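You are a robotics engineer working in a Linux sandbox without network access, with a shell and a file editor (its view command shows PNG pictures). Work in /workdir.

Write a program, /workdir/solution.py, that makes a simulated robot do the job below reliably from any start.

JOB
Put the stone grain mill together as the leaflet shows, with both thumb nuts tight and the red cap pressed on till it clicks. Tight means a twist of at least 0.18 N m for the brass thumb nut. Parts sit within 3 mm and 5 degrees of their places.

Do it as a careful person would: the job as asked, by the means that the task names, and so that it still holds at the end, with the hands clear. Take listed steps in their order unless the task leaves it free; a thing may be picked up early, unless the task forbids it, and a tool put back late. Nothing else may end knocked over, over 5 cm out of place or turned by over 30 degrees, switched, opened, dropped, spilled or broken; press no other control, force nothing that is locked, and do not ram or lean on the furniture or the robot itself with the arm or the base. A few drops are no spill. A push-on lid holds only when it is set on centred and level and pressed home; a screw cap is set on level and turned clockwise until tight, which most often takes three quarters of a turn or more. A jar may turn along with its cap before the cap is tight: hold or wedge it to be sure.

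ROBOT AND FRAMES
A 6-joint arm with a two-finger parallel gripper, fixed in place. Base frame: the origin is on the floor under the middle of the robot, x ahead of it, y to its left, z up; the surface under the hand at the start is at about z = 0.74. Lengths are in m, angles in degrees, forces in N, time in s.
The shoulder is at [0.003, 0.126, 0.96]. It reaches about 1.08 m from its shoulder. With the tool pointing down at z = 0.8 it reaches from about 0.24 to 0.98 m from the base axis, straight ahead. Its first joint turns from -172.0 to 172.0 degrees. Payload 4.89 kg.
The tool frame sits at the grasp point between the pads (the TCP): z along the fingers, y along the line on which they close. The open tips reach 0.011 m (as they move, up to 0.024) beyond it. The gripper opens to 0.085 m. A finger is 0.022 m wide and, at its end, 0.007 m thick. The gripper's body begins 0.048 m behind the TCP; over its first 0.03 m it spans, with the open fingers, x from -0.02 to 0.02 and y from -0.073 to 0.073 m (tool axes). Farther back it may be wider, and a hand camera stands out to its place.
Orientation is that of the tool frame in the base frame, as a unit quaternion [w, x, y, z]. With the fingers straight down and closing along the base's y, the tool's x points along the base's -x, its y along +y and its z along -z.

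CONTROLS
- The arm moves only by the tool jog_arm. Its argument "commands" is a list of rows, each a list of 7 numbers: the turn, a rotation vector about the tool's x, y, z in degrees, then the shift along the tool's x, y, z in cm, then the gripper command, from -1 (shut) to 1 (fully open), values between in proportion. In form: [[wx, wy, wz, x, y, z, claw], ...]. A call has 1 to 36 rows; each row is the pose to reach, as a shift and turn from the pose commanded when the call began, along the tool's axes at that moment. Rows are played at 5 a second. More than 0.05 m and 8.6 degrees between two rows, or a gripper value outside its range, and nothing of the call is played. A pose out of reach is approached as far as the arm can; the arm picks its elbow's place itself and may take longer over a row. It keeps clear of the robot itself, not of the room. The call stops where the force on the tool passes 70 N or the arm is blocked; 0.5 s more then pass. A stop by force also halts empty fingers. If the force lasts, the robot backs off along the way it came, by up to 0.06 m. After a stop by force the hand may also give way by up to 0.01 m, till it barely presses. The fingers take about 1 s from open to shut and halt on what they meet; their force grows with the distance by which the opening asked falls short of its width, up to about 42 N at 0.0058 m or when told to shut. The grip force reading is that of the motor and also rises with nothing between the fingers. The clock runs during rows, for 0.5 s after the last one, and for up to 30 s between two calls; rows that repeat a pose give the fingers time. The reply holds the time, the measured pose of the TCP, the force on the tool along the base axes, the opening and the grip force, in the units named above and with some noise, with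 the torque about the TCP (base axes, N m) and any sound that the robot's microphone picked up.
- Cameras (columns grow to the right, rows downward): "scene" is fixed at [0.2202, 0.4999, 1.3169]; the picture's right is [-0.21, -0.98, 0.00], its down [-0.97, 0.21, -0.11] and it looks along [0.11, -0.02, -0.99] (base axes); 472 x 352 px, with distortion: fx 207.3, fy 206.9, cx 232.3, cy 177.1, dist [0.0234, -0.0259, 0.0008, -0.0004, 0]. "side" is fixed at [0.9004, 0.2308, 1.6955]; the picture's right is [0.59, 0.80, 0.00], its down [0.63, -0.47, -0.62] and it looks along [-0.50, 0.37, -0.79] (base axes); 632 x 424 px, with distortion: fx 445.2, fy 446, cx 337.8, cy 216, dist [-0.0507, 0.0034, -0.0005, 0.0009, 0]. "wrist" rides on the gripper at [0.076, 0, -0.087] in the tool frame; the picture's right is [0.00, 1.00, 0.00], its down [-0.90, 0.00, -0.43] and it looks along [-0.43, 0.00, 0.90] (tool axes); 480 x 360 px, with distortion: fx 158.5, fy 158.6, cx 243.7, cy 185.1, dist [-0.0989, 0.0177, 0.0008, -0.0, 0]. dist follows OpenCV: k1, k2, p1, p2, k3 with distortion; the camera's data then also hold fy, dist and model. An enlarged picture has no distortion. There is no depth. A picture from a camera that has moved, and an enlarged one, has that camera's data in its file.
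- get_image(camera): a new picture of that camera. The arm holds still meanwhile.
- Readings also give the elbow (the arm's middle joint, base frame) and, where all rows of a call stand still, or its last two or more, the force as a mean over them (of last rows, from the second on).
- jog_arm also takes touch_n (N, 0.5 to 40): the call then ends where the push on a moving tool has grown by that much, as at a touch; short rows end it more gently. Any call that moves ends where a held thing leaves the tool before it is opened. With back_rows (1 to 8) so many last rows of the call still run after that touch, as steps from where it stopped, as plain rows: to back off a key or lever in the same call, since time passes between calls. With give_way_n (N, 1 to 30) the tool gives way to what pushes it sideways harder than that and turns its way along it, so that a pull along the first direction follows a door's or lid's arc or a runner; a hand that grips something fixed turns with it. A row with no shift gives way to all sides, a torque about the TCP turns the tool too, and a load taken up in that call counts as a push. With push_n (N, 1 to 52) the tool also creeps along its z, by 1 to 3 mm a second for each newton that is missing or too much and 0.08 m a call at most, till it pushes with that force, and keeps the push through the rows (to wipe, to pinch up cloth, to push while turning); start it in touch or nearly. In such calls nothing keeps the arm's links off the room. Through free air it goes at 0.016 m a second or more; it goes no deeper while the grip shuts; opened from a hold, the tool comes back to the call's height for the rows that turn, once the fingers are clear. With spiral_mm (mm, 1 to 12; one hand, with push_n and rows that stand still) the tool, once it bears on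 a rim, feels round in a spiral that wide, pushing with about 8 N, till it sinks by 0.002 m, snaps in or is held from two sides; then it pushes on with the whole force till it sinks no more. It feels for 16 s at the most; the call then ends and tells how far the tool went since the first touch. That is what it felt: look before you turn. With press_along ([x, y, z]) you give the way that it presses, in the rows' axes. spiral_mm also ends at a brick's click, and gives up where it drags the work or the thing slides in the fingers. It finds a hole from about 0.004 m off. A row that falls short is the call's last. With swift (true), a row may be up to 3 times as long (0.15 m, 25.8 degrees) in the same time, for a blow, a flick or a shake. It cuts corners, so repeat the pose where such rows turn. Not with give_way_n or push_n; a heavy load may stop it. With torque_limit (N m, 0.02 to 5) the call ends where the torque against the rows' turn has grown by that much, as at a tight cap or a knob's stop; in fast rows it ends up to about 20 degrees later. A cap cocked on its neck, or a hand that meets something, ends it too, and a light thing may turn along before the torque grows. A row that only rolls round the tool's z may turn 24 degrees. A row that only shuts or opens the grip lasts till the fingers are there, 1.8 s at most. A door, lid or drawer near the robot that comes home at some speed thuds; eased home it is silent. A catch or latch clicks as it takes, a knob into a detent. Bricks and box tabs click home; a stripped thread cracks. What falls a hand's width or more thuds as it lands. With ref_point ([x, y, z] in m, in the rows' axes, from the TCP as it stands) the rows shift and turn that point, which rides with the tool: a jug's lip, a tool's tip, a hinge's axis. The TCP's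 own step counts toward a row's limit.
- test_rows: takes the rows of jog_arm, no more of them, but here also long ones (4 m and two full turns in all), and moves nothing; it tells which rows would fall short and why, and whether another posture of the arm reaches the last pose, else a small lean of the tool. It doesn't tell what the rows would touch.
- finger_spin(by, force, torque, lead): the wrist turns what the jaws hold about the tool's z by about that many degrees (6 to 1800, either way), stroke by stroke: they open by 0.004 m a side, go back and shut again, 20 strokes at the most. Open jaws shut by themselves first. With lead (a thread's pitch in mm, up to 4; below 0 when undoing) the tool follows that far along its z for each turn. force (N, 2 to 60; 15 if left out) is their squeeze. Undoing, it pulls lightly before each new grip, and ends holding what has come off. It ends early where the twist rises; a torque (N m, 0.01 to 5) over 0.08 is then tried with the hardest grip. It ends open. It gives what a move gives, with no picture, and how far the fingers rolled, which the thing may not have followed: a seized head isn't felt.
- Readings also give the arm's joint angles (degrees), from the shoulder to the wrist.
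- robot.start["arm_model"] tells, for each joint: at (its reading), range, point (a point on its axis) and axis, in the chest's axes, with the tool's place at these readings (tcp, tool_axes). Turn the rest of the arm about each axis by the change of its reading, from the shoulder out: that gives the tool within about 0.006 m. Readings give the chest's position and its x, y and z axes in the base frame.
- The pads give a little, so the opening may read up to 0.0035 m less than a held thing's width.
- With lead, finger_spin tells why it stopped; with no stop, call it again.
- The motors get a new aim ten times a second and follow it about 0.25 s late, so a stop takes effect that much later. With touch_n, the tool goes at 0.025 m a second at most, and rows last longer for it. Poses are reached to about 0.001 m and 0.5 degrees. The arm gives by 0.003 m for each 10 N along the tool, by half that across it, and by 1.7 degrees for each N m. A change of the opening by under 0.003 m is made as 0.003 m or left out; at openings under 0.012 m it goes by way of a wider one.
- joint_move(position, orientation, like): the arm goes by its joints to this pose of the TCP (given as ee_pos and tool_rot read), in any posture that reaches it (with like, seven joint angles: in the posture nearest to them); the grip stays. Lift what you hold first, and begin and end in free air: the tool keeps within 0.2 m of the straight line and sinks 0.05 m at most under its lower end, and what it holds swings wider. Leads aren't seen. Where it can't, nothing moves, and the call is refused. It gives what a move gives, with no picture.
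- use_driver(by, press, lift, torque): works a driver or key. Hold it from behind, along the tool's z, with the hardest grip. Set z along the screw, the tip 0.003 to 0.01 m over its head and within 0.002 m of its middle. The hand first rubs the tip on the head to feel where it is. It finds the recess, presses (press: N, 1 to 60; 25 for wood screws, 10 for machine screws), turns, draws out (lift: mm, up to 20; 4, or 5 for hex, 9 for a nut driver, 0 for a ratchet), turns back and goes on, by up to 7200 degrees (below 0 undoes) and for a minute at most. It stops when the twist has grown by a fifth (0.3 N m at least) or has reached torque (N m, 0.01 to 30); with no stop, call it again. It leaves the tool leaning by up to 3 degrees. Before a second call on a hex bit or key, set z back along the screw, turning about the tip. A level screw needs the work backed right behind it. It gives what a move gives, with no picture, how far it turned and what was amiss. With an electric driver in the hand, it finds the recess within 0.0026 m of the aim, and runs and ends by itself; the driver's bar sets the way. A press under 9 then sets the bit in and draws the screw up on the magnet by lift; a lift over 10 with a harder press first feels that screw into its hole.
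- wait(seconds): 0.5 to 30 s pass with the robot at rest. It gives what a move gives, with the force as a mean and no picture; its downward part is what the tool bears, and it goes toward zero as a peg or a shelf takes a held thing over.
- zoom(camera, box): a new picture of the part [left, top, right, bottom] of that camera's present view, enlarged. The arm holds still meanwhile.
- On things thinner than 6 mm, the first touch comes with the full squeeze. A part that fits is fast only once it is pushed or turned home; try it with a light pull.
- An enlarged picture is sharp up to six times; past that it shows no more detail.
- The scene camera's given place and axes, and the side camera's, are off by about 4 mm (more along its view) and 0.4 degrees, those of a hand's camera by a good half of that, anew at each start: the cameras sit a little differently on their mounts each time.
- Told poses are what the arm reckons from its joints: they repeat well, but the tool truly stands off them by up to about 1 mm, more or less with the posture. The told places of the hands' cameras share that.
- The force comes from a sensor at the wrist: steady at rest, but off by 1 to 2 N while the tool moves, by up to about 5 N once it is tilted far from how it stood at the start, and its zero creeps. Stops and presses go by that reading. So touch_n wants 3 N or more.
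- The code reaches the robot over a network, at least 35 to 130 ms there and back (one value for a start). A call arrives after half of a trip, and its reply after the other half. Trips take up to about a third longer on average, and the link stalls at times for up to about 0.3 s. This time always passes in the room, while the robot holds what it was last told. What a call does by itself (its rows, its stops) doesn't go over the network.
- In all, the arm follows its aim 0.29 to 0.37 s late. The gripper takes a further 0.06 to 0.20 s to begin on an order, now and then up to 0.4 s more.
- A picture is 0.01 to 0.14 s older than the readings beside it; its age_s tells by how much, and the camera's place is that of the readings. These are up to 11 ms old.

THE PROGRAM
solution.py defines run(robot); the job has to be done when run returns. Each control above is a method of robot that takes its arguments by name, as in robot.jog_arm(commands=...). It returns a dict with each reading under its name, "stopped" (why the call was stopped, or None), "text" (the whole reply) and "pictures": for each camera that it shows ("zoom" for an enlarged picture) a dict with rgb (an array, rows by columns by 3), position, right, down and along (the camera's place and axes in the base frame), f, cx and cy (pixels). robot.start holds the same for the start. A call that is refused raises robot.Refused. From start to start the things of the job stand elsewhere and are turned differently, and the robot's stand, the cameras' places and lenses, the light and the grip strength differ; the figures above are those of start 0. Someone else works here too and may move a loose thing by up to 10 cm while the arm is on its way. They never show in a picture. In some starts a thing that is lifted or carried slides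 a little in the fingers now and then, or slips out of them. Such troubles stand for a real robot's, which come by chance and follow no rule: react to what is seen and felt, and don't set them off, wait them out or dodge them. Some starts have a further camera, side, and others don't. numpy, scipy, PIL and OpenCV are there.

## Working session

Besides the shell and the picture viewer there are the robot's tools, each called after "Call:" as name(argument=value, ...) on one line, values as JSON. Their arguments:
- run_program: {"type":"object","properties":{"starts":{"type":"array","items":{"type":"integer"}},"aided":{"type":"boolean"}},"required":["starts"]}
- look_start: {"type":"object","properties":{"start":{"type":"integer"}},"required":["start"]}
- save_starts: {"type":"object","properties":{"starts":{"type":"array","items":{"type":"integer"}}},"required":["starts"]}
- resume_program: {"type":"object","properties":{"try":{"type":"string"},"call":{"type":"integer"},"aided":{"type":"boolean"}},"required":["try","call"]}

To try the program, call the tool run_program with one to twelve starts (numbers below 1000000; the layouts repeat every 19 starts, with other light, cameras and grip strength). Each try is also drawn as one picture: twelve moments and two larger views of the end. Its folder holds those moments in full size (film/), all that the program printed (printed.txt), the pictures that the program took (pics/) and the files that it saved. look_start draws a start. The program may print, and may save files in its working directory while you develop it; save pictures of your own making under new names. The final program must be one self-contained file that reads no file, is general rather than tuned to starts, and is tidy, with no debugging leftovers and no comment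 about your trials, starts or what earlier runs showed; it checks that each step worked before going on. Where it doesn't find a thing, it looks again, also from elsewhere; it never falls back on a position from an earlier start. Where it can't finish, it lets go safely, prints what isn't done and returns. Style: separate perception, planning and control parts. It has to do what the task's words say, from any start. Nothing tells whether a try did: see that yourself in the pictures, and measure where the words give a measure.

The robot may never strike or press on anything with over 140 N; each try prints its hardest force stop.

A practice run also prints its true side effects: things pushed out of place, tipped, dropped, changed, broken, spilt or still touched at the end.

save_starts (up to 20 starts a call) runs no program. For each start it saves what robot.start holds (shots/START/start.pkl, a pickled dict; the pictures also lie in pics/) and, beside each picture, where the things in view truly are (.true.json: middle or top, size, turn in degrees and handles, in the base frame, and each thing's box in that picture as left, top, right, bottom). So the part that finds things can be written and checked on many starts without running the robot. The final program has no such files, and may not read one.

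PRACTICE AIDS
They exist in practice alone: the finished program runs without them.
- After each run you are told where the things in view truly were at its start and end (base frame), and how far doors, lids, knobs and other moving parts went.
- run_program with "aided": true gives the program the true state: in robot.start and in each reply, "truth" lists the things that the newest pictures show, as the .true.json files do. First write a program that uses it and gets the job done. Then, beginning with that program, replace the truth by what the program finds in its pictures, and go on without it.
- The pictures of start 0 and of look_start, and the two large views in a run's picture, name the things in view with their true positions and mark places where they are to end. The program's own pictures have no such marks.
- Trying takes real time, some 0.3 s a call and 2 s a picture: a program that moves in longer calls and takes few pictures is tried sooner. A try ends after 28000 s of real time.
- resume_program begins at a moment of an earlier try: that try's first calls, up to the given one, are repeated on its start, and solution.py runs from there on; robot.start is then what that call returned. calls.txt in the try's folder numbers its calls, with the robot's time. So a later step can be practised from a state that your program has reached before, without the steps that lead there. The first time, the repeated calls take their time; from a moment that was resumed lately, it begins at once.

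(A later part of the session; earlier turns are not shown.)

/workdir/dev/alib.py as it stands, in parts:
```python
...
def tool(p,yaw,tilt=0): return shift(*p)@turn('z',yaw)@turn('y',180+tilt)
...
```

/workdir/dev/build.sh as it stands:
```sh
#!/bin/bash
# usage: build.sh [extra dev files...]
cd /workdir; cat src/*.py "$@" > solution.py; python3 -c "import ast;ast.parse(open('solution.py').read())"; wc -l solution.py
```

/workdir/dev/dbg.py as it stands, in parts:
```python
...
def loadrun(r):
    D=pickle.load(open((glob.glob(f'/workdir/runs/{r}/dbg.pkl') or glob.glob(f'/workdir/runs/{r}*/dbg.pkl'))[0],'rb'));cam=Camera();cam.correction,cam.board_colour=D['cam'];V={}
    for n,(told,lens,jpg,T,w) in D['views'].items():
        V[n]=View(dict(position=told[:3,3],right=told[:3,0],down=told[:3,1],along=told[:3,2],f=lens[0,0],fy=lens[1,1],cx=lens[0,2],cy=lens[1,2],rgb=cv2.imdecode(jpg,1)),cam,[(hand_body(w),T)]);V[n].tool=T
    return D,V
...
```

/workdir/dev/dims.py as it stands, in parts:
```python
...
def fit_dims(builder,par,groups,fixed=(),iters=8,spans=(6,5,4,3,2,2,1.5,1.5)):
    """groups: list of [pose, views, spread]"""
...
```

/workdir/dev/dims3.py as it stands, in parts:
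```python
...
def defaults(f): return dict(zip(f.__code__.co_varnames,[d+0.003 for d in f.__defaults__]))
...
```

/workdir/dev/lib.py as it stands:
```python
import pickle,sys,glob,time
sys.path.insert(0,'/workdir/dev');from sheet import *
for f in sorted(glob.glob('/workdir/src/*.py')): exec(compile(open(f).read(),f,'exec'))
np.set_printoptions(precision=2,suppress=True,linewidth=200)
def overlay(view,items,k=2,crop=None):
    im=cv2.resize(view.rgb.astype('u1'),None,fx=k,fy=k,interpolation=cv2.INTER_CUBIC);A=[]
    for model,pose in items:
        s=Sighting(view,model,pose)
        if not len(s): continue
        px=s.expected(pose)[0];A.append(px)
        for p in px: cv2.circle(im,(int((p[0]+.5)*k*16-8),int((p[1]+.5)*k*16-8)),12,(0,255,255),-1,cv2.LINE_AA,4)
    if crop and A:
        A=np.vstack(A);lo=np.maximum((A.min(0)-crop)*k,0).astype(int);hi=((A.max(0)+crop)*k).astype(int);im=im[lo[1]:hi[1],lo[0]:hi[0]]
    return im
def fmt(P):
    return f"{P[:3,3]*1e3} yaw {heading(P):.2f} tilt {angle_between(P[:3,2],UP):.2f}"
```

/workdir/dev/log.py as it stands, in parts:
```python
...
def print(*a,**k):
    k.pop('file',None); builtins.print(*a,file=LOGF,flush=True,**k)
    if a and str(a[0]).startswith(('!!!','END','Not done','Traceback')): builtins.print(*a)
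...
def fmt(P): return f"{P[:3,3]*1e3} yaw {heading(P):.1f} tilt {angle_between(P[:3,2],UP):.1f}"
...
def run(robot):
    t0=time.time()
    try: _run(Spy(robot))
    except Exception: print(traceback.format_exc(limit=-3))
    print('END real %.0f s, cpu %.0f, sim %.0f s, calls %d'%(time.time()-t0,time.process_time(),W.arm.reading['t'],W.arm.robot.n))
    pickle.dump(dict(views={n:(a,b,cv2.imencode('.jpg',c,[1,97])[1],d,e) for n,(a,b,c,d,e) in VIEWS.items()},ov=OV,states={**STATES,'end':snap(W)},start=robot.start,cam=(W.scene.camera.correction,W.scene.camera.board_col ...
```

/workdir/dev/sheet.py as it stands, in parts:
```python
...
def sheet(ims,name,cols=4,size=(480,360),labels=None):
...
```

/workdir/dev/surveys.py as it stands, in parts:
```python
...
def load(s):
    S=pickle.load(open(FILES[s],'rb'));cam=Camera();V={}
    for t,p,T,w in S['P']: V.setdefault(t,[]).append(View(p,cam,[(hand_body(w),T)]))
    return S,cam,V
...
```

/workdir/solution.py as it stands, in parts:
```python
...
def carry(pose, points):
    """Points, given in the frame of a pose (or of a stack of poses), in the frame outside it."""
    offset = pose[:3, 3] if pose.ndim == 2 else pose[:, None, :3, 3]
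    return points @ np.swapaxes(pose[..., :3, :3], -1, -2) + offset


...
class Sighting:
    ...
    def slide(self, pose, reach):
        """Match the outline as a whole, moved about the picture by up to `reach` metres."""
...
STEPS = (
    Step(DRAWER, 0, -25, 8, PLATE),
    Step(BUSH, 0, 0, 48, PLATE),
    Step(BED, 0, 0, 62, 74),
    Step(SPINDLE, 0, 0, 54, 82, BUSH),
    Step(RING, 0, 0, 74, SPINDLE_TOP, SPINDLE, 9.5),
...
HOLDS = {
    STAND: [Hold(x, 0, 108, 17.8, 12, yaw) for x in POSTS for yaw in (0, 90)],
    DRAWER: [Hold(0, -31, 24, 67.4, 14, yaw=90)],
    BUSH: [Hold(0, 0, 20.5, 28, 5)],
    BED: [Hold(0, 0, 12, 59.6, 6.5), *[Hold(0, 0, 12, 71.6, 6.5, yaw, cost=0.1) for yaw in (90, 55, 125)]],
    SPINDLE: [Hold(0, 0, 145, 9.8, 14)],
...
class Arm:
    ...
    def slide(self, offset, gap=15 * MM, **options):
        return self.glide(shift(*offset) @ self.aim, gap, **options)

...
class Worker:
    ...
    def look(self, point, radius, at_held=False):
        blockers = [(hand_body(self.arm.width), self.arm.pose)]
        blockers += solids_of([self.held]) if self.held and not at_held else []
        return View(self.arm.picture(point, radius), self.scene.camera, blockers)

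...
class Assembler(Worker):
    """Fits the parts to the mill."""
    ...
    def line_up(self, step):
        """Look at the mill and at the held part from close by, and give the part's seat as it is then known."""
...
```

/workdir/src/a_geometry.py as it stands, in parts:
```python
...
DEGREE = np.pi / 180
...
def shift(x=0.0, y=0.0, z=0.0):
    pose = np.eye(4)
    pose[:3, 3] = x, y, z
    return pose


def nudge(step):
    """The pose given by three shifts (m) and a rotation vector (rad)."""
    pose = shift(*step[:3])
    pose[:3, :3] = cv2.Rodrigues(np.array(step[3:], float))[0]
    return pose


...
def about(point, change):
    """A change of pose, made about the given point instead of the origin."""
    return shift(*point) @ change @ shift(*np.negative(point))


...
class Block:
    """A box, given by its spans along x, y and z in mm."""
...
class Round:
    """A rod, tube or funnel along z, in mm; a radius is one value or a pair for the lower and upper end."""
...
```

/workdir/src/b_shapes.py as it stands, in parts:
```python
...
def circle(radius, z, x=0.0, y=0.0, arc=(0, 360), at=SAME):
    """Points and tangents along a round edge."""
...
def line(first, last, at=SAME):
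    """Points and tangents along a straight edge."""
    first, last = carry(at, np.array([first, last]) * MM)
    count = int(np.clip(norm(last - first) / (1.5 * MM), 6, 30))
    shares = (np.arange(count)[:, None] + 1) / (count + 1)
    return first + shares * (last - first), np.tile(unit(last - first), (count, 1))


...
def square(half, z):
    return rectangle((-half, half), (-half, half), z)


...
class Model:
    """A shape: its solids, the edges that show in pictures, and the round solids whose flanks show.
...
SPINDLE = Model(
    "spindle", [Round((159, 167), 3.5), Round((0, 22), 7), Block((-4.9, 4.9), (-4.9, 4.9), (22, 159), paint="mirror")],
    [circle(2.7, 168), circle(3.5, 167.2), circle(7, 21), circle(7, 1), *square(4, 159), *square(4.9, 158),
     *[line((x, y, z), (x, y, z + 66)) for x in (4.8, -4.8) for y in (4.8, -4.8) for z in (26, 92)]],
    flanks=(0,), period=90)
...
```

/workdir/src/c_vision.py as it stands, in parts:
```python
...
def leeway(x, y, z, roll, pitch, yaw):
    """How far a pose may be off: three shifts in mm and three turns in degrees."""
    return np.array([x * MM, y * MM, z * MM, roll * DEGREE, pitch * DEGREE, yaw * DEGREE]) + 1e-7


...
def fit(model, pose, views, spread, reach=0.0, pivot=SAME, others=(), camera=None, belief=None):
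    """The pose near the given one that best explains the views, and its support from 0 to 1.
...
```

```bash
cd /workdir; grep -n -A12 "^do \['spindle'\]" runs/023_start*/log.txt | grep "see\|in hand\|held" | cut -c1-200; sed -n '/^shift_stand/,/^pick/p' runs/023_start47/log.txt | cut -c1-200 | head -30; python3 dev/dbg.py 023_start47 237-258
```

```text
runs/023_start38/log.txt-65-    see spindle #160 e0.60 p0.97 s0.79 d[ -0.45   3.16   2.14   0.72   0.42 -10.13]
runs/023_start38/log.txt-66-    see spindle #167 e0.61 p0.86 s0.60 d[ 0.25 -0.21  1.01 -0.21 -0.29  0.2 ]
runs/023_start38/log.txt-67-    in hand d [-0.6   0.01 -0.19  0.27  0.22 -0.19] true-believed [ 2.42  1.27 -1.09] tilt 0/0.7
runs/023_start38/log.txt-68-  held spindle w 10.1 lean -1 F [-0.48 -0.8  -1.58]
runs/023_start38/log.txt-69-    see stand #173 e0.64 p0.69 s0.92 d[-0.43  0.3   0.18 -0.06  0.04  0.06]
runs/023_start38/log.txt-70-    see bronze bush #173 e0.85 p0.55 s0.75 d[-0.   -0.22  0.02 -0.01 -0.    0.  ]
runs/023_start38/log.txt-71-    see spindle #174 e0.65 p0.83 s0.64 d[-0.17 -0.7   0.85  0.    0.14  0.5 ]
runs/023_start38/log.txt-73-    in hand d [ 0.09  0.01 -0.09 -0.14  0.07 -0.21] true-believed [ 1.95  1.06 -1.39] tilt 1/0.2
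runs/023_start40/log.txt-58-    see spindle #153 e0.55 p0.96 s0.79 d[-0.52  0.7   2.53  0.2   0.   -5.95]
runs/023_start40/log.txt-59-    see spindle #160 e0.59 p0.90 s0.60 d[ 0.22  0.05  0.04  0.22 -0.12 -0.09]
runs/023_start40/log.txt-60-    in hand d [ 0.11 -0.11  0.01  0.11 -0.18  0.04] true-believed [ 1.01  0.37 -0.75] tilt 0/0.7
runs/023_start40/log.txt-61-  held spindle w 10.1 lean -0 F [-0.14 -0.18 -1.93]
runs/023_start40/log.txt-62-    see stand #166 e0.62 p0.68 s0.94 d[-0.22  0.12  0.1   0.02 -0.02  0.12]
runs/023_start40/log.txt-63-    see bronze bush #166 e0.83 p0.58 s0.74 d[ 0.21  0.29 -0.13 -0.02  0.02 -0.  ]
runs/023_start40/log.txt-64-    see spindle #167 e0.52 p0.87 s0.64 d[ 0.05 -0.4  -0.33 -0.51 -0.04 -0.05]
runs/023_start40/log.txt-66-    in hand d [ 0.11 -0.    0.03  0.04  0.31  0.02] true-believed [ 0.79  0.62 -0.97] tilt 1/0.5
runs/023_start41/log.txt-54-    see spindle #136 e0.57 p0.97 s0.79 d[ 0.33  2.02  0.74  0.86  0.13 -3.01]
runs/023_start41/log.txt-55-    see spindle #144 e0.60 p0.90 s0.60 d[-0.13  0.66 -0.74  0.14  0.01 -0.59]
runs/023_start41/log.txt-56-    in hand d [-0.04  0.15  0.08 -0.03 -0.18  0.31] true-believed [ 0.77 -0.78 -0.96] tilt 0/0.5
runs/023_start41/log.txt-57-  held spindle w 9.6 lean -0 F [-0.25 -0.09 -0.79]
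runs/023_start41/log.txt-58-    see stand #150 e0.65 p0.74 s0.94 d[ 0.36  0.11  0.03  0.04 -0.07 -0.1 ]
runs/023_start41/log.txt-59-    see bronze bush #150 e0.79 p0.53 s0.75 d[ 0.37  0.31 -0.23  0.03  0.01 -0.  ]
runs/023_start41/log.txt-60-    see spindle #151 e0.60 p0.91 s0.64 d[-0.09  0.46 -0.94 -0.19 -0.    0.64]
runs/023_start41/log.txt-62-    in hand d [ 0.04  0.11  0.1   0.03  0.23 -0.48] true-believed [ 0.03 -0.8  -0.75] tilt 0/0.2
runs/023_start42/log.txt-55-    see spindle #143 e0.58 p0.94 s0.79 d[-0.01  1.48  1.54  0.76  0.28 -1.1 ]
runs/023_start42/log.txt-56-    see spindle #152 e0.66 p0.87 s0.60 d[-0.12  0.4  -0.22  0.26  0.13 -0.07]
runs/023_start42/log.txt-57-    in hand d [-0.03 -0.01  0.03 -0.13 -0.23  0.13] true-believed [ 1.42  0.51 -0.71] tilt 0/0.8
runs/023_start42/log.txt-58-  held spindle w 9.5 lean -1 F [-0.02  0.2  -1.45]
runs/023_start42/log.txt-59-    see stand #158 e0.68 p0.73 s0.80 d[-0.69 -0.41  0.2  -0.02  0.05  0.  ]
runs/023_start42/log.txt-60-    see bronze bush #158 e0.88 p0.47 s0.75 d[-0.21 -0.29 -0.1   0.01  0.01 -0.  ]
runs/023_start42/log.txt-61-    see spindle #159 e0.64 p0.85 s0.64 d[ 0.04  0.19 -0.37 -0.08 -0.03 -0.36]
runs/023_start42/log.txt-63-    in hand d [-0.01 -0.    0.04  0.02  0.06  0.2 ] true-believed [ 1.49  0.17 -0.23] tilt 1/0.2
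runs/023_start43/log.txt-118-    see spindle #274 e0.62 p0.97 s0.79 d[  0.4    2.13   2.21   0.4    0.3  -11.02]
runs/023_start43/log.txt-119-    see spindle #281 e0.63 p0.85 s0.60 d[ 0.09  0.58  0.5   0.18 -0.07 -0.02]
runs/023_start43/log.txt-120-    in hand d [-0.67 -0.04 -0.12  0.06 -0.12  0.08] true-believed [ 1.24  0.69 -1.49] tilt 0/0.5
runs/023_start43/log.txt-121-  held spindle w 9.5 lean -0 F [ 0.58  0.02 -0.75]
runs/023_start43/log.txt-122-    see stand #287 e0.63 p0.67 s0.94 d[ 0.08  0.35  0.11 -0.02 -0.04  0.04]
runs/023_start43/log.txt-123-    see bronze bush #287 e0.85 p0.57 s0.75 d[ 0.58  0.55  0.14 -0.01  0.   -0.  ]
runs/023_start43/log.txt-124-    see spindle #288 e0.61 p0.85 s0.64 d[ 0.23 -0.33 -0.22 -0.37 -0.15 -0.81]
runs/023_start43/log.txt-126-    in hand d [ 0.09 -0.09  0.02  0.13  0.23  0.52] true-believed [ 0.85  0.5  -1.41] tilt 0/0.3
runs/023_start47/log.txt-80-    see spindle #241 e0.61 p0.95 s0.79 d[ 1.45  0.43  0.05  0.38 -0.41 -2.67]
runs/023_start47/log.txt-81-    see spindle #248 e0.65 p0.87 s0.60 d[ 1.09  0.01  1.57  0.27 -1.28 -0.49]
runs/023_start47/log.txt-82-    in hand d [-0.78 -0.24 -0.2  -0.28 -0.87  0.35] true-believed [ 2.65  0.69 -1.7 ] tilt 0/1.5
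runs/023_start47/log.txt-83-  held spindle w 9.5 lean -0 F [-0.42 -0.26 -1.38]
runs/023_start47/log.txt-84-    see stand #254 e0.63 p0.67 s0.94 d[-0.53  0.07  0.1  -0.05  0.03 -0.12]
runs/023_start47/log.txt-85-    see bronze bush #254 e0.75 p0.46 s0.75 d[ 0.15 -0.21  0.01  0.01  0.   -0.  ]
runs/023_start47/log.txt-86-    see spindle #255 e0.65 p0.89 s0.64 d[ 0.93  0.    1.19 -0.12 -1.35  0.34]
runs/023_start47/log.txt-88-    in hand d [-0.13  0.04 -0.13  0.07 -1.26  0.23] true-believed [ 3.28  0.26 -1.1 ] tilt 1/1.4
runs/023_start56/log.txt-53-    see spindle #135 e0.62 p0.96 s0.79 d[  0.87   1.79   1.21   0.51   0.24 -11.31]
runs/023_start56/log.txt-54-    see spindle #144 e0.69 p0.89 s0.60 d[ 0.11 -1.5  -1.11 -1.53 -0.03 -0.4 ]
runs/023_start56/log.txt-55-    in hand d [ 0.25 -0.08  0.08  0.02 -0.21  0.2 ] true-believed [ 0.77  0.13 -0.67] tilt 0/0.7
runs/023_start56/log.txt-56-  held spindle w 9.9 lean -0 F [ 0.43 -0.17 -1.38]
runs/023_start56/log.txt-57-    see stand #150 e0.68 p0.74 s0.94 d[ 0.12 -0.08 -0.05  0.03  0.01  0.04]
runs/023_start56/log.txt-58-    see bronze bush #150 e0.84 p0.48 s0.71 d[-0.16 -0.07 -0.34 -0.02  0.   -0.  ]
runs/023_start56/log.txt-59-    see spindle #151 e0.69 p0.88 s0.64 d[-0.03  0.05 -0.55 -0.31 -0.1   0.79]
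runs/023_start56/log.txt-61-    in hand d [ 0.09  0.11  0.07  0.1   0.35 -0.52] true-believed [ 0.61  0.39 -0.44] tilt 0/0.4
shift_stand [] #31 t=67
    see stand #35 e0.73 p0.86 s1.17 d[0.07 0.38 0.05 0.12 0.   0.03]
    see stand #50 e0.36 p0.72 s1.07 d[-0.72  2.16 -0.56  0.9  -0.34 -1.7 ]
!!! SETBACK the stand isn't where it was slid to #50
find_missing ['stand']
  still missing []
shift_stand [] #58 t=151
    see stand #63 e0.71 p0.86 s1.18 d[-0.01  0.39  0.18  0.04  0.16  0.06]
    see stand #78 e0.55 p0.77 s1.07 d[-0.63  2.58  0.1   0.8   0.55 -2.74]
pick ['crank'] #78 t=196
shift_stand [] #105 t=275
    see stand #110 e0.72 p0.85 s1.06 d[ 0.25  2.33  0.72 -0.62 -0.18 -2.38]
    see stand #123 e0.38 p0.72 s1.07 d[-0.25  2.71  0.48  0.73  0.32 -1.15]
!!! SETBACK the stand isn't where it was slid to #123
find_missing ['stand']
  still missing []
shift_stand [] #131 t=330
pick ['flour catcher'] #131 t=330
```

View /workdir/m1.png

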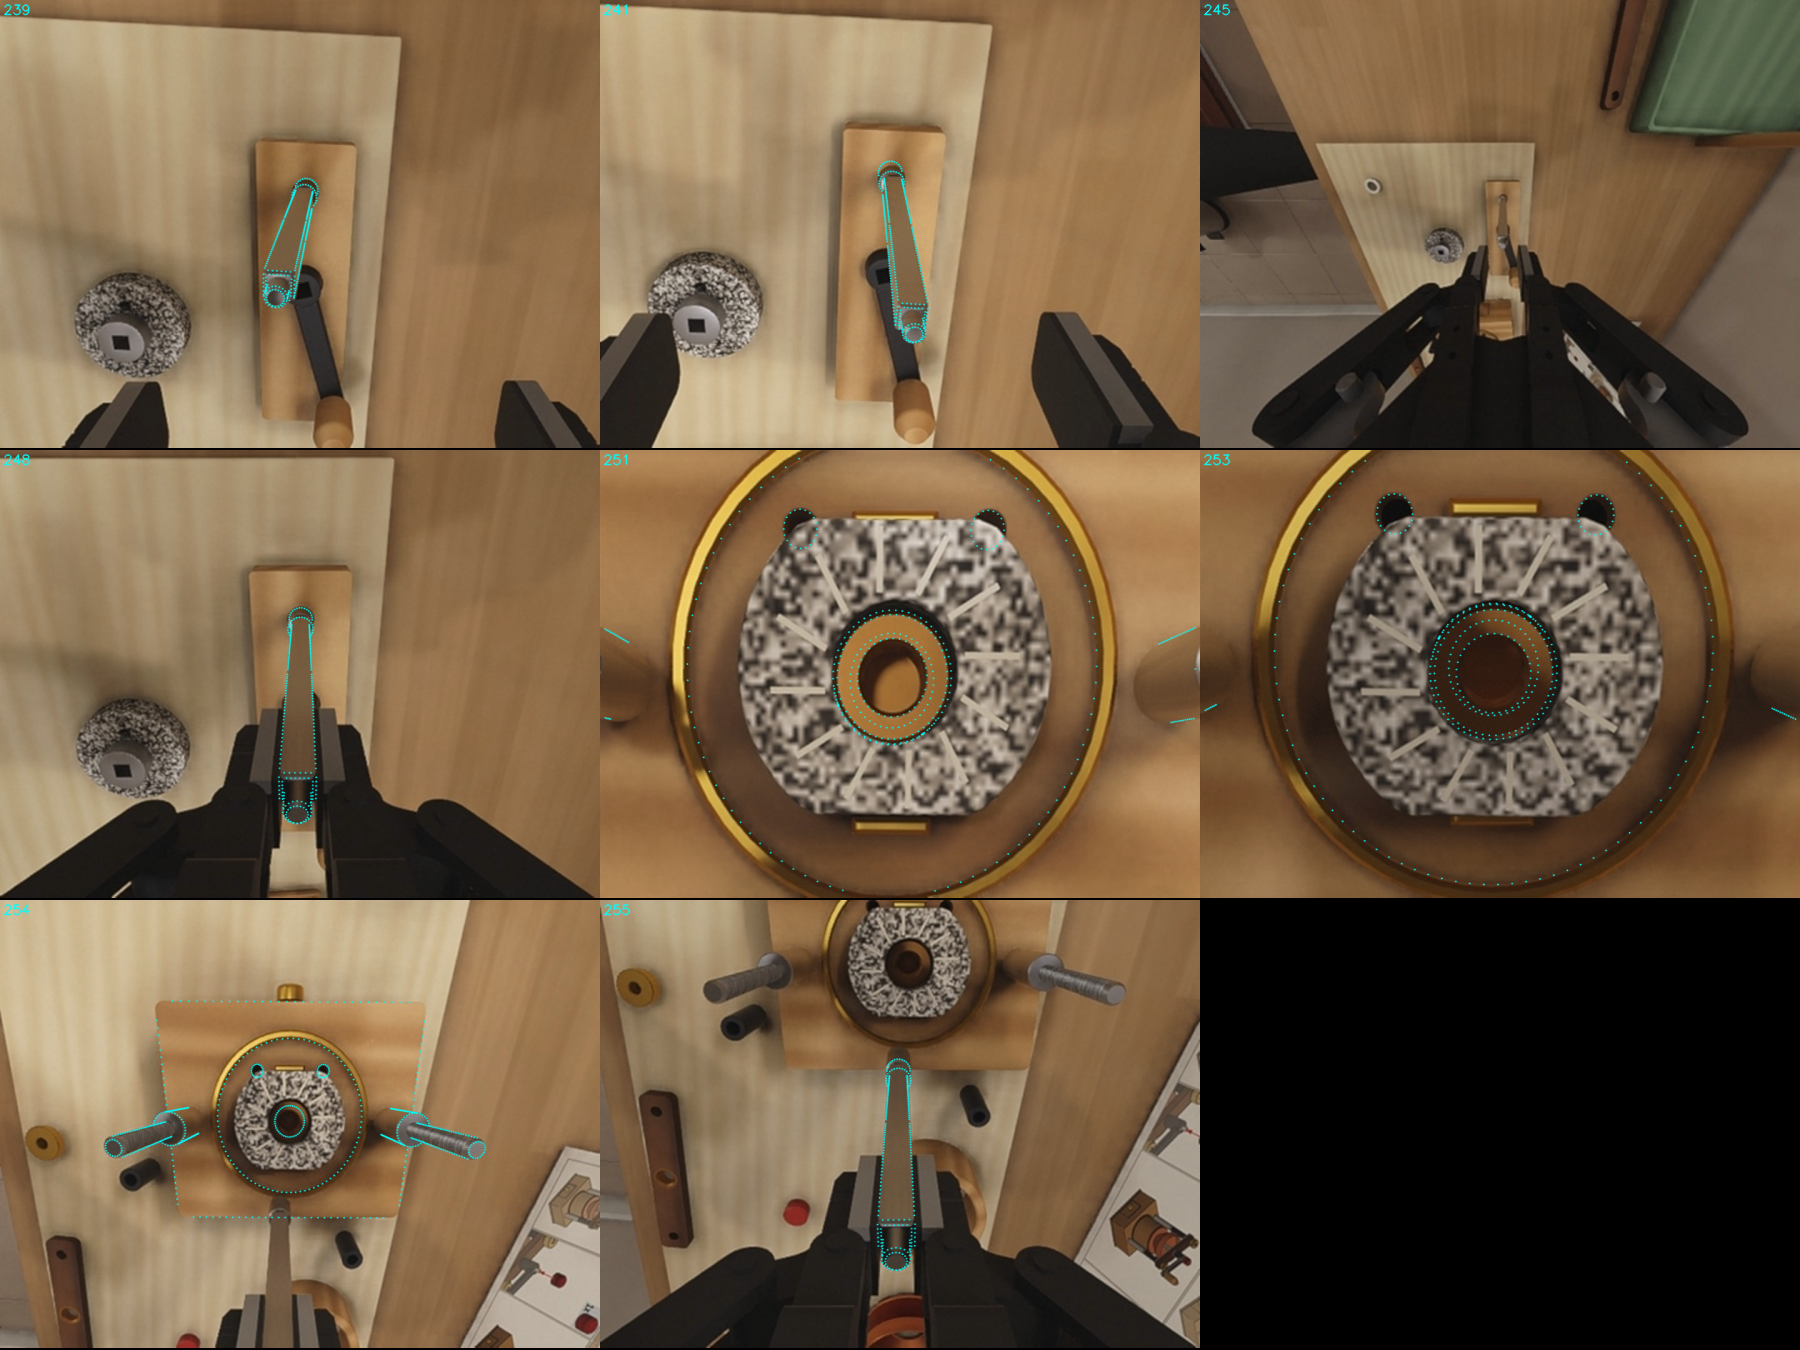

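```bash
cd /workdir; cat dev/lib.py | head -40; cat > dev/resume.py <<'EOF'
#!/usr/bin/env python3
# usage: resume.py RUN N [experiment.py]  -> solution.py that carries on from the state logged at call N
import sys,pickle,base64,glob,subprocess
run,n=sys.argv[1],int(sys.argv[2])
D=pickle.load(open(glob.glob(f'/workdir/runs/{run}*/dbg.pkl')[0],'rb'))
print(sorted(k for k in D['states'] if k!='end') if n not in D['states'] else 'ok')
import numpy as np
st={k:v for k,v in D['start'].items() if k not in('pictures','truth')}
w=dict(D['start']['pictures']['wrist']); shape=w.pop('rgb').shape
blob=base64.b64encode(pickle.dumps((st,w,shape,D['states'][n],n)))
open('/tmp/res.py','w').write(f'''
import base64
ST,WR,SHAPE,S0,N0=pickle.loads(base64.b64decode({blob!r}))
def experiment(w):
    w.assemble()
def _run(spy):
    now=spy.start; spy.start={{**ST,'pictures':{{'wrist':{{**WR,'rgb':np.zeros(SHAPE,'u1')}}}}}}; spy.n=N0
    if 'truth' in now: spy.start['truth']=now['truth']
    w=Assembler(spy);S=S0;sc=w.scene
    w.arm.reading,w.arm.aim,w.arm.opening=S['reading'],S['aim'],S['opening'];sc.camera.correction,sc.camera.board_colour=S['cam']
    w.pinch=S.get('pinch');w.seen=S.get('seen')
    for t,(l,b,m) in zip((*sc.fixtures,sc.stand,sc.holder,*sc.parts),S['things']):
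        t.local,t.bearer,t.missing=l,{{'stand':sc.stand,'arm':w.arm,None:None}}[b],m
        if b=='arm': w.held,w.hold=t,HOLDS[t.model][S['hold']]
    w.placed={{STEPS[k]:sc.parts[v] for k,v in S.get('placed',{{}}).items()}};w.arm.loaded=w.held is not None
    experiment(w)
''')
subprocess.run(['dev/build.sh','dev/log.py','/tmp/res.py',*sys.argv[3:]],cwd='/workdir')
EOF
chmod +x dev/resume.py
sed -i "s/start=robot.start,cam/start=W.arm.robot.start,cam/" dev/log.py
cat > /tmp/x.py <<'EOF'
def experiment(w):
    t=w.held
    w.line_up(STEPS[3])
    for k in range(3):
        w.look(carry(t.pose,np.array([0,0,0.012])),0.02,at_held=True)
        print('TRUTH',[x for x in TRUTH['last'] if 'spindle' in x['name']], t.middle, fmt(t.pose))
        w.arm.slide([0.03,-0.03,0.0])
EOF
dev/resume.py 023_start47 249 /tmp/x.py
```

```text
import pickle,sys,glob,time
sys.path.insert(0,'/workdir/dev');from sheet import *
for f in sorted(glob.glob('/workdir/src/*.py')): exec(compile(open(f).read(),f,'exec'))
np.set_printoptions(precision=2,suppress=True,linewidth=200)
def overlay(view,items,k=2,crop=None):
    im=cv2.resize(view.rgb.astype('u1'),None,fx=k,fy=k,interpolation=cv2.INTER_CUBIC);A=[]
    for model,pose in items:
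        s=Sighting(view,model,pose)
        if not len(s): continue
        px=s.expected(pose)[0];A.append(px)
        for p in px: cv2.circle(im,(int((p[0]+.5)*k*16-8),int((p[1]+.5)*k*16-8)),12,(0,255,255),-1,cv2.LINE_AA,4)
    if crop and A:
        A=np.vstack(A);lo=np.maximum((A.min(0)-crop)*k,0).astype(int);hi=((A.max(0)+crop)*k).astype(int);im=im[lo[1]:hi[1],lo[0]:hi[0]]
    return im
def fmt(P):
    return f"{P[:3,3]*1e3} yaw {heading(P):.2f} tilt {angle_between(P[:3,2],UP):.2f}"
2106 solution.py
ok
```

Call:
resume_program(try="023_start47", call=249, aided=true)

```text
start 47: the program ran to its end; ended at 560 s after 12 calls; force stops 0; side effects: gm spindle is still touched; picture: runs/024_start47/film.png
truly, at the start (base frame, m): beech mill stand middle [0.355, 0.72, 0.851], turned -94.0 degrees; bronze bush middle [0.368, 0.587, 0.765], turned -102.0 degrees; flat-sided bed stone middle [0.025, 0.655, 0.762], turned 0.0 degrees; steel spindle middle [0.042, 0.77, 0.84], turned 0.0 degrees; white spacer ring middle [0.024, 0.552, 0.756], turned 80.0 degrees; round runner stone middle [0.14, 0.655, 0.768], turned 0.0 degrees; beech casing middle [0.57, 0.745, 0.781], turned 0.0 degrees; copper hopper middle [0.759, 0.748, 0.778], turned -115.0 degrees; dark bridge bar middle [0.58, 0.503, 0.758], turned 179.0 degrees; black crank middle [0.144, 0.77, 0.789], turned 0.0 degrees; flour catcher middle [0.235, 0.507, 0.77], turned -121.0 degrees; black sleeve middle [0.475, 0.773, 0.777], turned -44.0 degrees; black sleeve middle [0.424, 0.59, 0.777], turned -68.0 degrees; brass thumb nut middle [0.727, 0.585, 0.759], turned -151.0 degrees; brass thumb nut middle [0.409, 0.505, 0.759], turned -168.0 degrees; red spindle cap middle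 [0.611, 0.623, 0.759], turned -174.0 degrees
truly, at the end (base frame, m): beech mill stand middle [0.369, 0.708, 0.851], turned -85.0 degrees; bronze bush middle [0.369, 0.708, 0.813], turned -74.0 degrees; flat-sided bed stone middle [0.369, 0.708, 0.824], turned 95.0 degrees; steel spindle middle [0.511, 0.617, 0.935], turned 5.0 degrees; white spacer ring middle [0.024, 0.552, 0.756], turned 80.0 degrees; round runner stone middle [0.14, 0.655, 0.768], turned 0.0 degrees; beech casing middle [0.57, 0.745, 0.781], turned 0.0 degrees; copper hopper middle [0.759, 0.748, 0.778], turned -115.0 degrees; dark bridge bar middle [0.58, 0.503, 0.758], turned 179.0 degrees; black crank middle [0.143, 0.781, 0.789], turned 15.0 degrees; flour catcher middle [0.337, 0.705, 0.778], turned -85.0 degrees; black sleeve middle [0.475, 0.773, 0.777], turned -44.0 degrees; black sleeve middle [0.424, 0.59, 0.777], turned -68.0 degrees; brass thumb nut middle [0.727, 0.585, 0.759], turned -151.0 degrees; brass thumb nut middle [0.409, 0.505, 0.759], turned -168.0 degrees; red spindle cap middle [0.611, 0.623, 0.759], turned -174.0 degrees
END real 13 s, cpu 1, sim 560 s, calls 261
```

```bash
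cd /workdir; cut -c1-400 runs/024_start47/log.txt; python3 - <<'EOF'
exec(open('dev/dbg.py').read())
D,V=loadrun('024_start47')
S=D['states']['end'];loc=[l for l,b,m in S['things'] if b=='arm'][0]
ns=[n for n in V if n>255]
ims=[V[n].rgb.astype('u1') for n in ns]+[overlay(V[n],[(SPINDLE,V[n].tool@loc)]) for n in ns]
sheet(ims,'m1.png',cols=3,size=(600,450))
EOF
```

```text
    see stand #254 e0.64 p0.66 s0.94 d[-0.56 -0.15  0.15 -0.04  0.02 -0.13]
    see bronze bush #254 e0.76 p0.48 s0.75 d[ 0.09 -0.28 -0.12 -0.01  0.02 -0.  ]
    see spindle #255 e0.64 p0.87 s0.64 d[ 0.92 -0.04  1.1  -0.17 -1.27  0.42]
SLIDE 0.42 [-0.63  0.1   0.27  0.18 -0.87 -0.55]
    in hand d [-0.25  0.01 -0.16  0.09 -1.16  0.25] true-believed [ 3.48  0.19 -1.17] tilt 1/1.2
TRUTH [{'name': 'steel spindle', 'centre': [0.421, 0.707, 0.934], 'size': [0.014, 0.014, 0.168], 'yaw': 5.0, 'tilt': 1, 'foot_top_z': [0.85, 1.019]}, {'name': 'red spindle cap', 'centre': [0.611, 0.623, 0.759], 'size': [0.024, 0.024, 0.015], 'yaw': -174.0, 'tilt': 0, 'foot_top_z': [0.752, 0.767]}] [0.42 0.71 0.93] [426.22 707.19 849.27] yaw 4.7 tilt 1.2
TRUTH [{'name': 'steel spindle', 'centre': [0.452, 0.677, 0.935], 'size': [0.014, 0.014, 0.168], 'yaw': 5.0, 'tilt': 1, 'foot_top_z': [0.85, 1.019]}, {'name': 'red spindle cap', 'centre': [0.611, 0.623, 0.759], 'size': [0.024, 0.024, 0.015], 'yaw': -174.0, 'tilt': 0, 'foot_top_z': [0.752, 0.767]}] [0.46 0.68 0.93] [457.02 676.99 849.37] yaw 4.7 tilt 1.2
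TRUTH [{'name': 'steel spindle', 'centre': [0.482, 0.647, 0.935], 'size': [0.014, 0.014, 0.168], 'yaw': 5.0, 'tilt': 1, 'foot_top_z': [0.851, 1.019]}, {'name': 'red spindle cap', 'centre': [0.611, 0.623, 0.759], 'size': [0.024, 0.024, 0.015], 'yaw': -174.0, 'tilt': 0, 'foot_top_z': [0.752, 0.767]}] [0.48 0.65 0.93] [485.92 646.79 849.57] yaw 4.7 tilt 1.2
END real 13 s, cpu 1, sim 560 s, calls 261
```

View /workdir/m1.png

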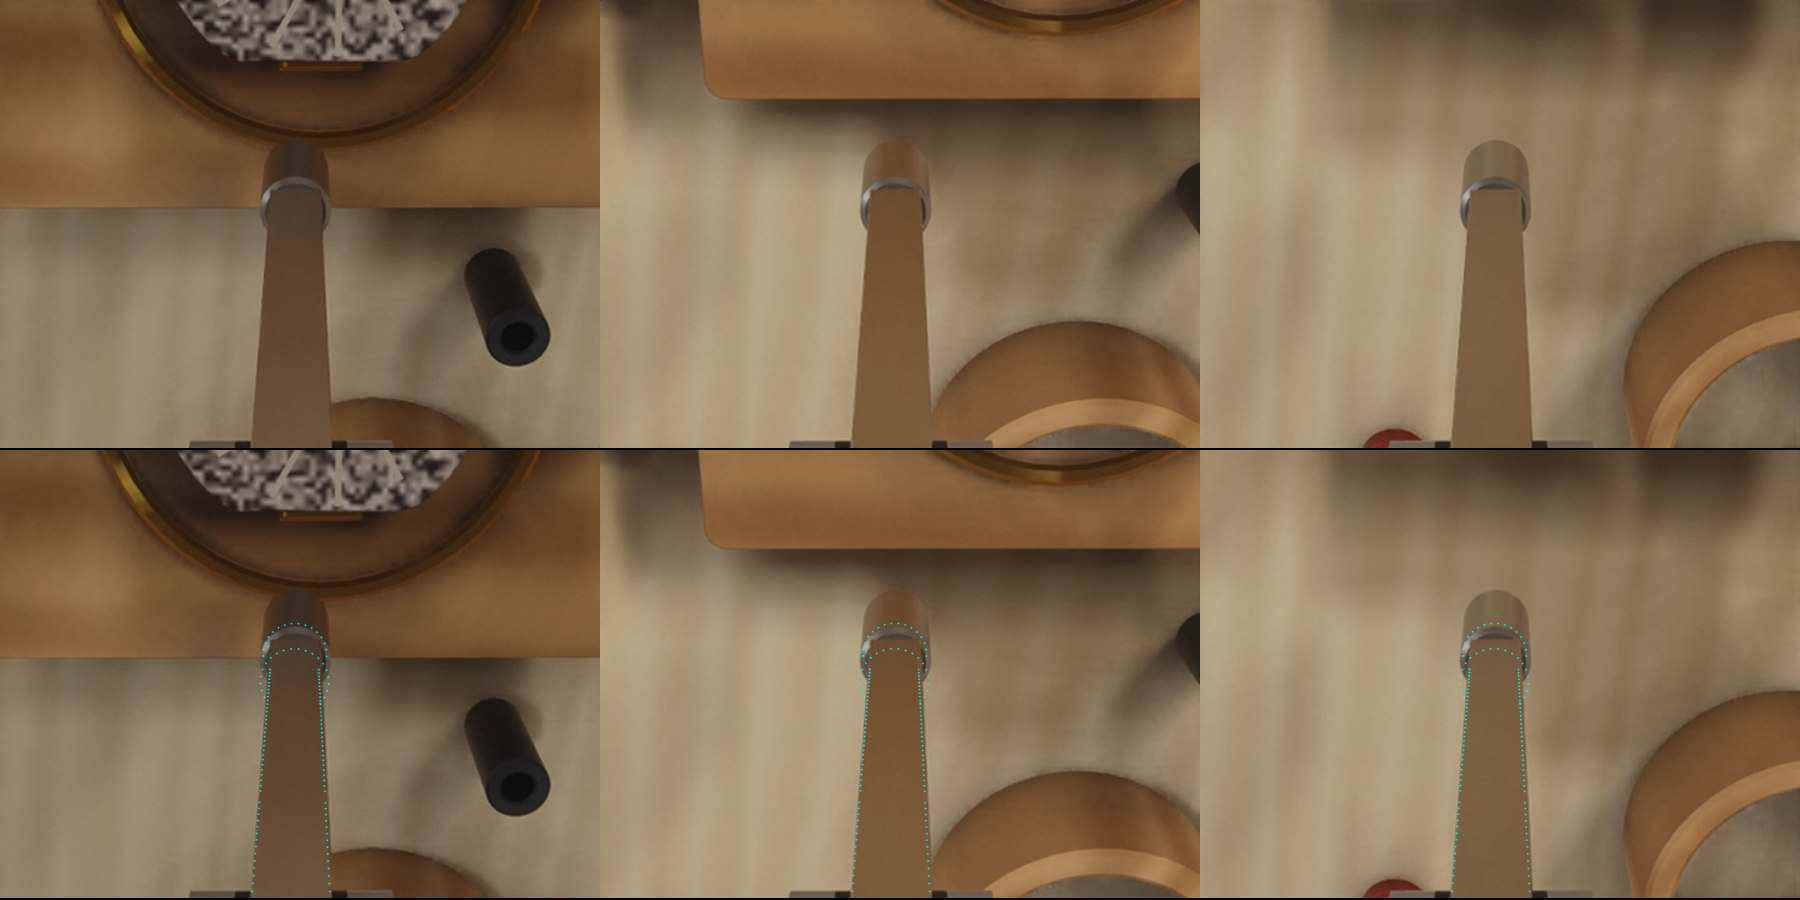

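```bash
cd /workdir; cat dev/dims3.py; python3 - <<'EOF'
exec(open('dev/dbg.py').read())
D,V=loadrun('024_start47')
ns=[n for n in V if n>255]
ims=[cv2.resize(np.clip((V[n].rgb[100:220,180:300]-50)*1.9,0,255).astype('u1'),None,fx=5,fy=5,interpolation=cv2.INTER_CUBIC) for n in ns]
print(V[ns[0]].rgb.shape,V[ns[0]].lens)
sheet(ims,'m1.png',cols=3,size=(600,600))
EOF
```

```text
exec(open('/workdir/dev/dbg.py').read())
src=open('/workdir/dev/dims.py').read()
exec(src[src.index('def fit_dims'):src.index("D=pickle.load")])
def defaults(f): return dict(zip(f.__code__.co_varnames,[d+0.003 for d in f.__defaults__]))
RUNS={}
def gather(name,runs,closing=True,level=True):
    G=[]
    for r in runs:
        if r not in RUNS: RUNS[r]=loadrun(r)
        D,V=RUNS[r];ground=D['states']['end']['things'][0][0][2,3];seen=set()
        for n,nm,P,P0,vs in D['ov']:
            if nm!=name or tuple(vs) in seen or P[2,3]-ground>0.012 or len(vs)>2: continue
            if V[vs[0]].scale(P[:3,3])<1500: continue
            if len(vs)==1 and (not closing or norm(P[:3,3]-V[vs[0]].tool[:3,3])>0.2 or V[vs[0]].blockers[0][0] is hand_body(OPEN)): continue
            seen.add(tuple(vs))
            Q=shift(*P0[:2,3],ground)@turn('z',heading(P)) if level else P
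            if len(vs)==2 and level: Q[:2,3]=P[:2,3]
            G.append([Q,[V[k] for k in vs],[.002,.002,2e-5 if level else .002,1e-4 if level else .02,1e-4 if level else .02,.05]])
    return G
R22=['022_start1/','022_start3','022_start14']
R22=[r.rstrip('/') for r in R22]
def show(M,G,n=9,name='m1.png',crop=25):
    ims=[overlay(v,[(M,g[0])],k=3,crop=crop) for g in G for v in g[1]][:n]
    ims=[np.clip((im/255.)**0.7*255,0,255).astype('u1') for im in ims]
    sheet(ims,name,cols=3,size=(600,450))
import copy
def gather3(name,runs,M,lift=0.0):
    """two outlooks + closing view (shifted back along the line of closing)"""
    G=[]
    for r in runs:
        if r not in RUNS: RUNS[r]=loadrun(r)
        D,V=RUNS[r];ground=D['states']['end']['things'][0][0][2,3]+lift;last=None
        for n,nm,P,P0,vs in D['ov']:
            if nm!=name or P[2,3]-ground>0.012: continue
            if len(vs)==2 and V[vs[0]].scale(P[:3,3])>900 and (last is None or last[1]!=vs): last=(P,vs)
            elif len(vs)==1 and last and 6<vs[0]-last[1][1]<12 and hand_body(OPEN) is not V[vs[0]].blockers[0][0] and norm(P[:3,3]-V[vs[0]].tool[:3,3])<0.16 and abs(V[vs[0]].tool[2,3]-V[last[1][1]].tool[2,3])>0.052:
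                Q=shift(*last[0][:2,3],ground)@turn('z',heading(last[0]));views=[V[k] for k in last[1]];c=V[vs[0]]
                Q=fit(M,Q,views,leeway(2,2,.01,.01,.01,2),2*MM)[0]
                Qc=fit(M,shift(*P0[:2,3],ground)@turn('z',heading(Q)),[c],leeway(2,2,.01,.01,.01,.01),3*MM)[0]
                y=c.tool[:3,1];c=copy.copy(c);d=shift(*-((Qc-Q)[:3,3]@y)*y);c.told=d@c.told;c.blockers=[(b,d@p) for b,p in c.blockers]
                G.append([Q,views+[c],[.002,.002,2e-5,1e-4,1e-4,.05]]);last=None
                print('  x closing-outlook %.2f'%((Qc-Q)[:3,3]@c.tool[:3,0]*1e3),end='')
    print()
    return G
def run_dims(b,name,fixed=(),**k):
    G=gather3(name,R22,b(),**k);M=fit_dims(b,defaults(b),G,fixed,spans=(5,4,3,3,2,2,1.5,1.5));gather3(name,R22,M,**k);return M,G
(358, 480, 3) [[934.4   0.  241. ]
 [  0.  934.4 281.8]
 [  0.    0.    1. ]]
```

View /workdir/m1.png

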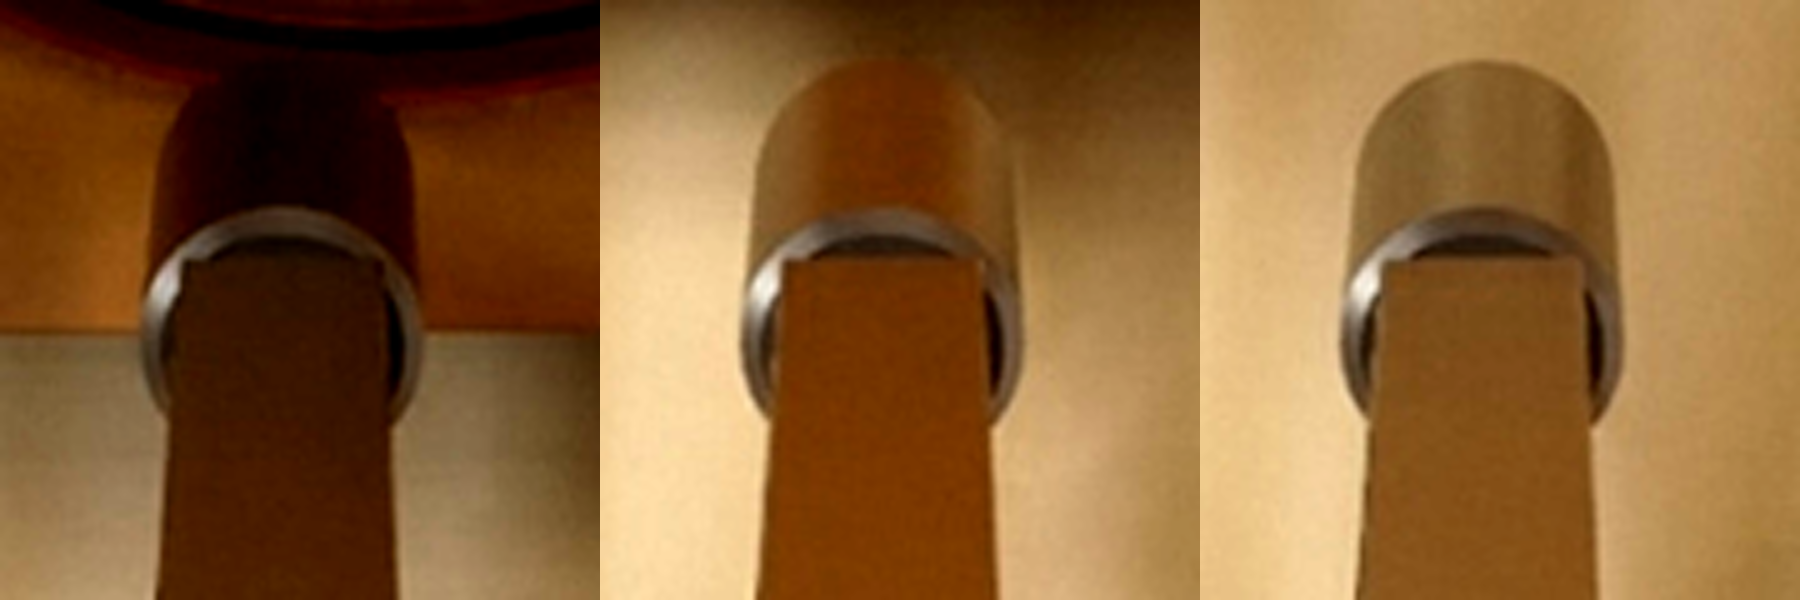

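```bash
cd /workdir; sed -n '/def fit_dims/,/^D=pickle/p' dev/dims.py; cat > /tmp/t.py <<'EOF'
exec(open('/workdir/dev/dims3.py').read())
D,V=loadrun('024_start47')
S=D['states']['end'];loc=[l for l,b,m in S['things'] if b=='arm'][0]
def b(r=7.0,top=26.0,bev=1.0,h=4.9,low=1.0):
    return Model("spindle", [Round((159, 167), 3.5), Round((0, top-bev), r), Block((-h, h), (-h, h), (top, 159), paint="mirror")],
    [circle(2.7, 168), circle(3.5, 167.2), circle(r, top-bev), circle(r-bev,top), circle(r, low), *square(h,top),*square(4, 159), *square(4.9, 158),
     *[line((x, y, z), (x, y, z + 62)) for x in (h, -h) for y in (h, -h) for z in (30, 94)]], flanks=(0,1), period=90)
ns=[255]+[n for n in V if n>255]
vs=[]
for n in ns:
    v=copy.copy(V[n]); d=V[255].tool@inv(v.tool); v.told=d@v.told; v.blockers=[(bb,d@p) for bb,p in v.blockers]; vs.append(v)
P=V[255].tool@loc
piv=shift(z=.145)
best=max((fit(b(),P@about([0,0,.145],nudge([0,0,0,*(P[:3,:3].T@V[255].tool[:3,1]*a*DEGREE)])),vs,leeway(.7,.7,.3,1,1,1),pivot=piv) for a in np.arange(-4,4,.3)),key=lambda f:f[1])
print(best[1],fmt(best[0]),carry(best[0],SPINDLE.body.middle))
G=[[best[0],vs,[.002,.002,.001,.02,.02,.05]]]
M=fit_dims(b,defaults(b),G,('low',),spans=(5,4,3,3,2,2,1.5,1.5))
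print(fmt(G[0][0]),carry(G[0][0],SPINDLE.body.middle)*1e3)
ims=[overlay(v,[(M,G[0][0])],k=5)[500:1100,900:1500] for v in vs[1:]]
sheet(ims,'m1.png',cols=3,size=(600,600))
EOF
python3 /tmp/t.py
```

```text
def fit_dims(builder,par,groups,fixed=(),iters=8,spans=(6,5,4,3,2,2,1.5,1.5)):
    """groups: list of [pose, views, spread]"""
    par=dict(par);names=[k for k in par if k not in fixed];p0=dict(par)
    for span in spans:
        M=builder(**par);n=len(names);N=n+6*len(groups)
        A=np.zeros((N,N));b=np.zeros(N)
        for i,k in enumerate(names): A[i,i]+=1/2.**2;b[i]-=(par[k]-p0[k])/2.**2
        Ms=[builder(**dict(par,**{k:par[k]+1e-3})) for k in names]
        for gi,(P,views,spread) in enumerate(groups):
            o=n+6*gi;A[o:o+6,o:o+6]+=np.diag(np.array(spread,float)**-2.)
            for v in views:
                s=Sighting(v,M,P)
                if len(s)<10: continue
                eye=carry(inv(P),v.eye);allp=M.edges_from(eye)[0];mask=v.shows(carry(P,allp),[(M.body,P)])
                s.seek(P,span);m=s.misses(P);J=np.zeros((N,len(s)));keep=s.points
                for i,Mi in enumerate(Ms):
                    q=Mi.edges_from(eye)[0]
                    if len(q)==len(allp): s.points=q[mask];J[i]=(s.misses(P)-m)/1e-3
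                s.points=keep
                for i in range(6): J[o+i]=(s.misses(P@nudge(np.eye(6)[i]*1e-5))-m)/1e-5
                w=s.weights/(1+(m/span)**2)**2*0.3/0.25
                A+=(J*w)@J.T;b-=(J*w)@m
        x=np.linalg.solve(A,b);C=np.sqrt(np.diag(inv(A)))
        for i,k in enumerate(names): par[k]+=x[i]
        for gi,g in enumerate(groups): g[0]=g[0]@nudge(x[n+6*gi:n+6*gi+6])
    print(builder.__name__,' '.join(f'{k}={par[k]:.2f}'+('' if C[i]<0.15 else f'(~{C[i]:.1f})') for i,k in enumerate(names)))
    return builder(**par)
D=pickle.load(open('runs/007_start4/data.pkl','rb'))
0.6701487444060187 [419.59 706.88 849.12] yaw 5.13 tilt 1.33 [0.42 0.71 0.93]
b r=7.13 top=27.17(~0.2) bev=1.00 h=5.03
[419.53 706.9  846.58] yaw 4.98 tilt 2.18 [422.69 707.14 930.02]
```

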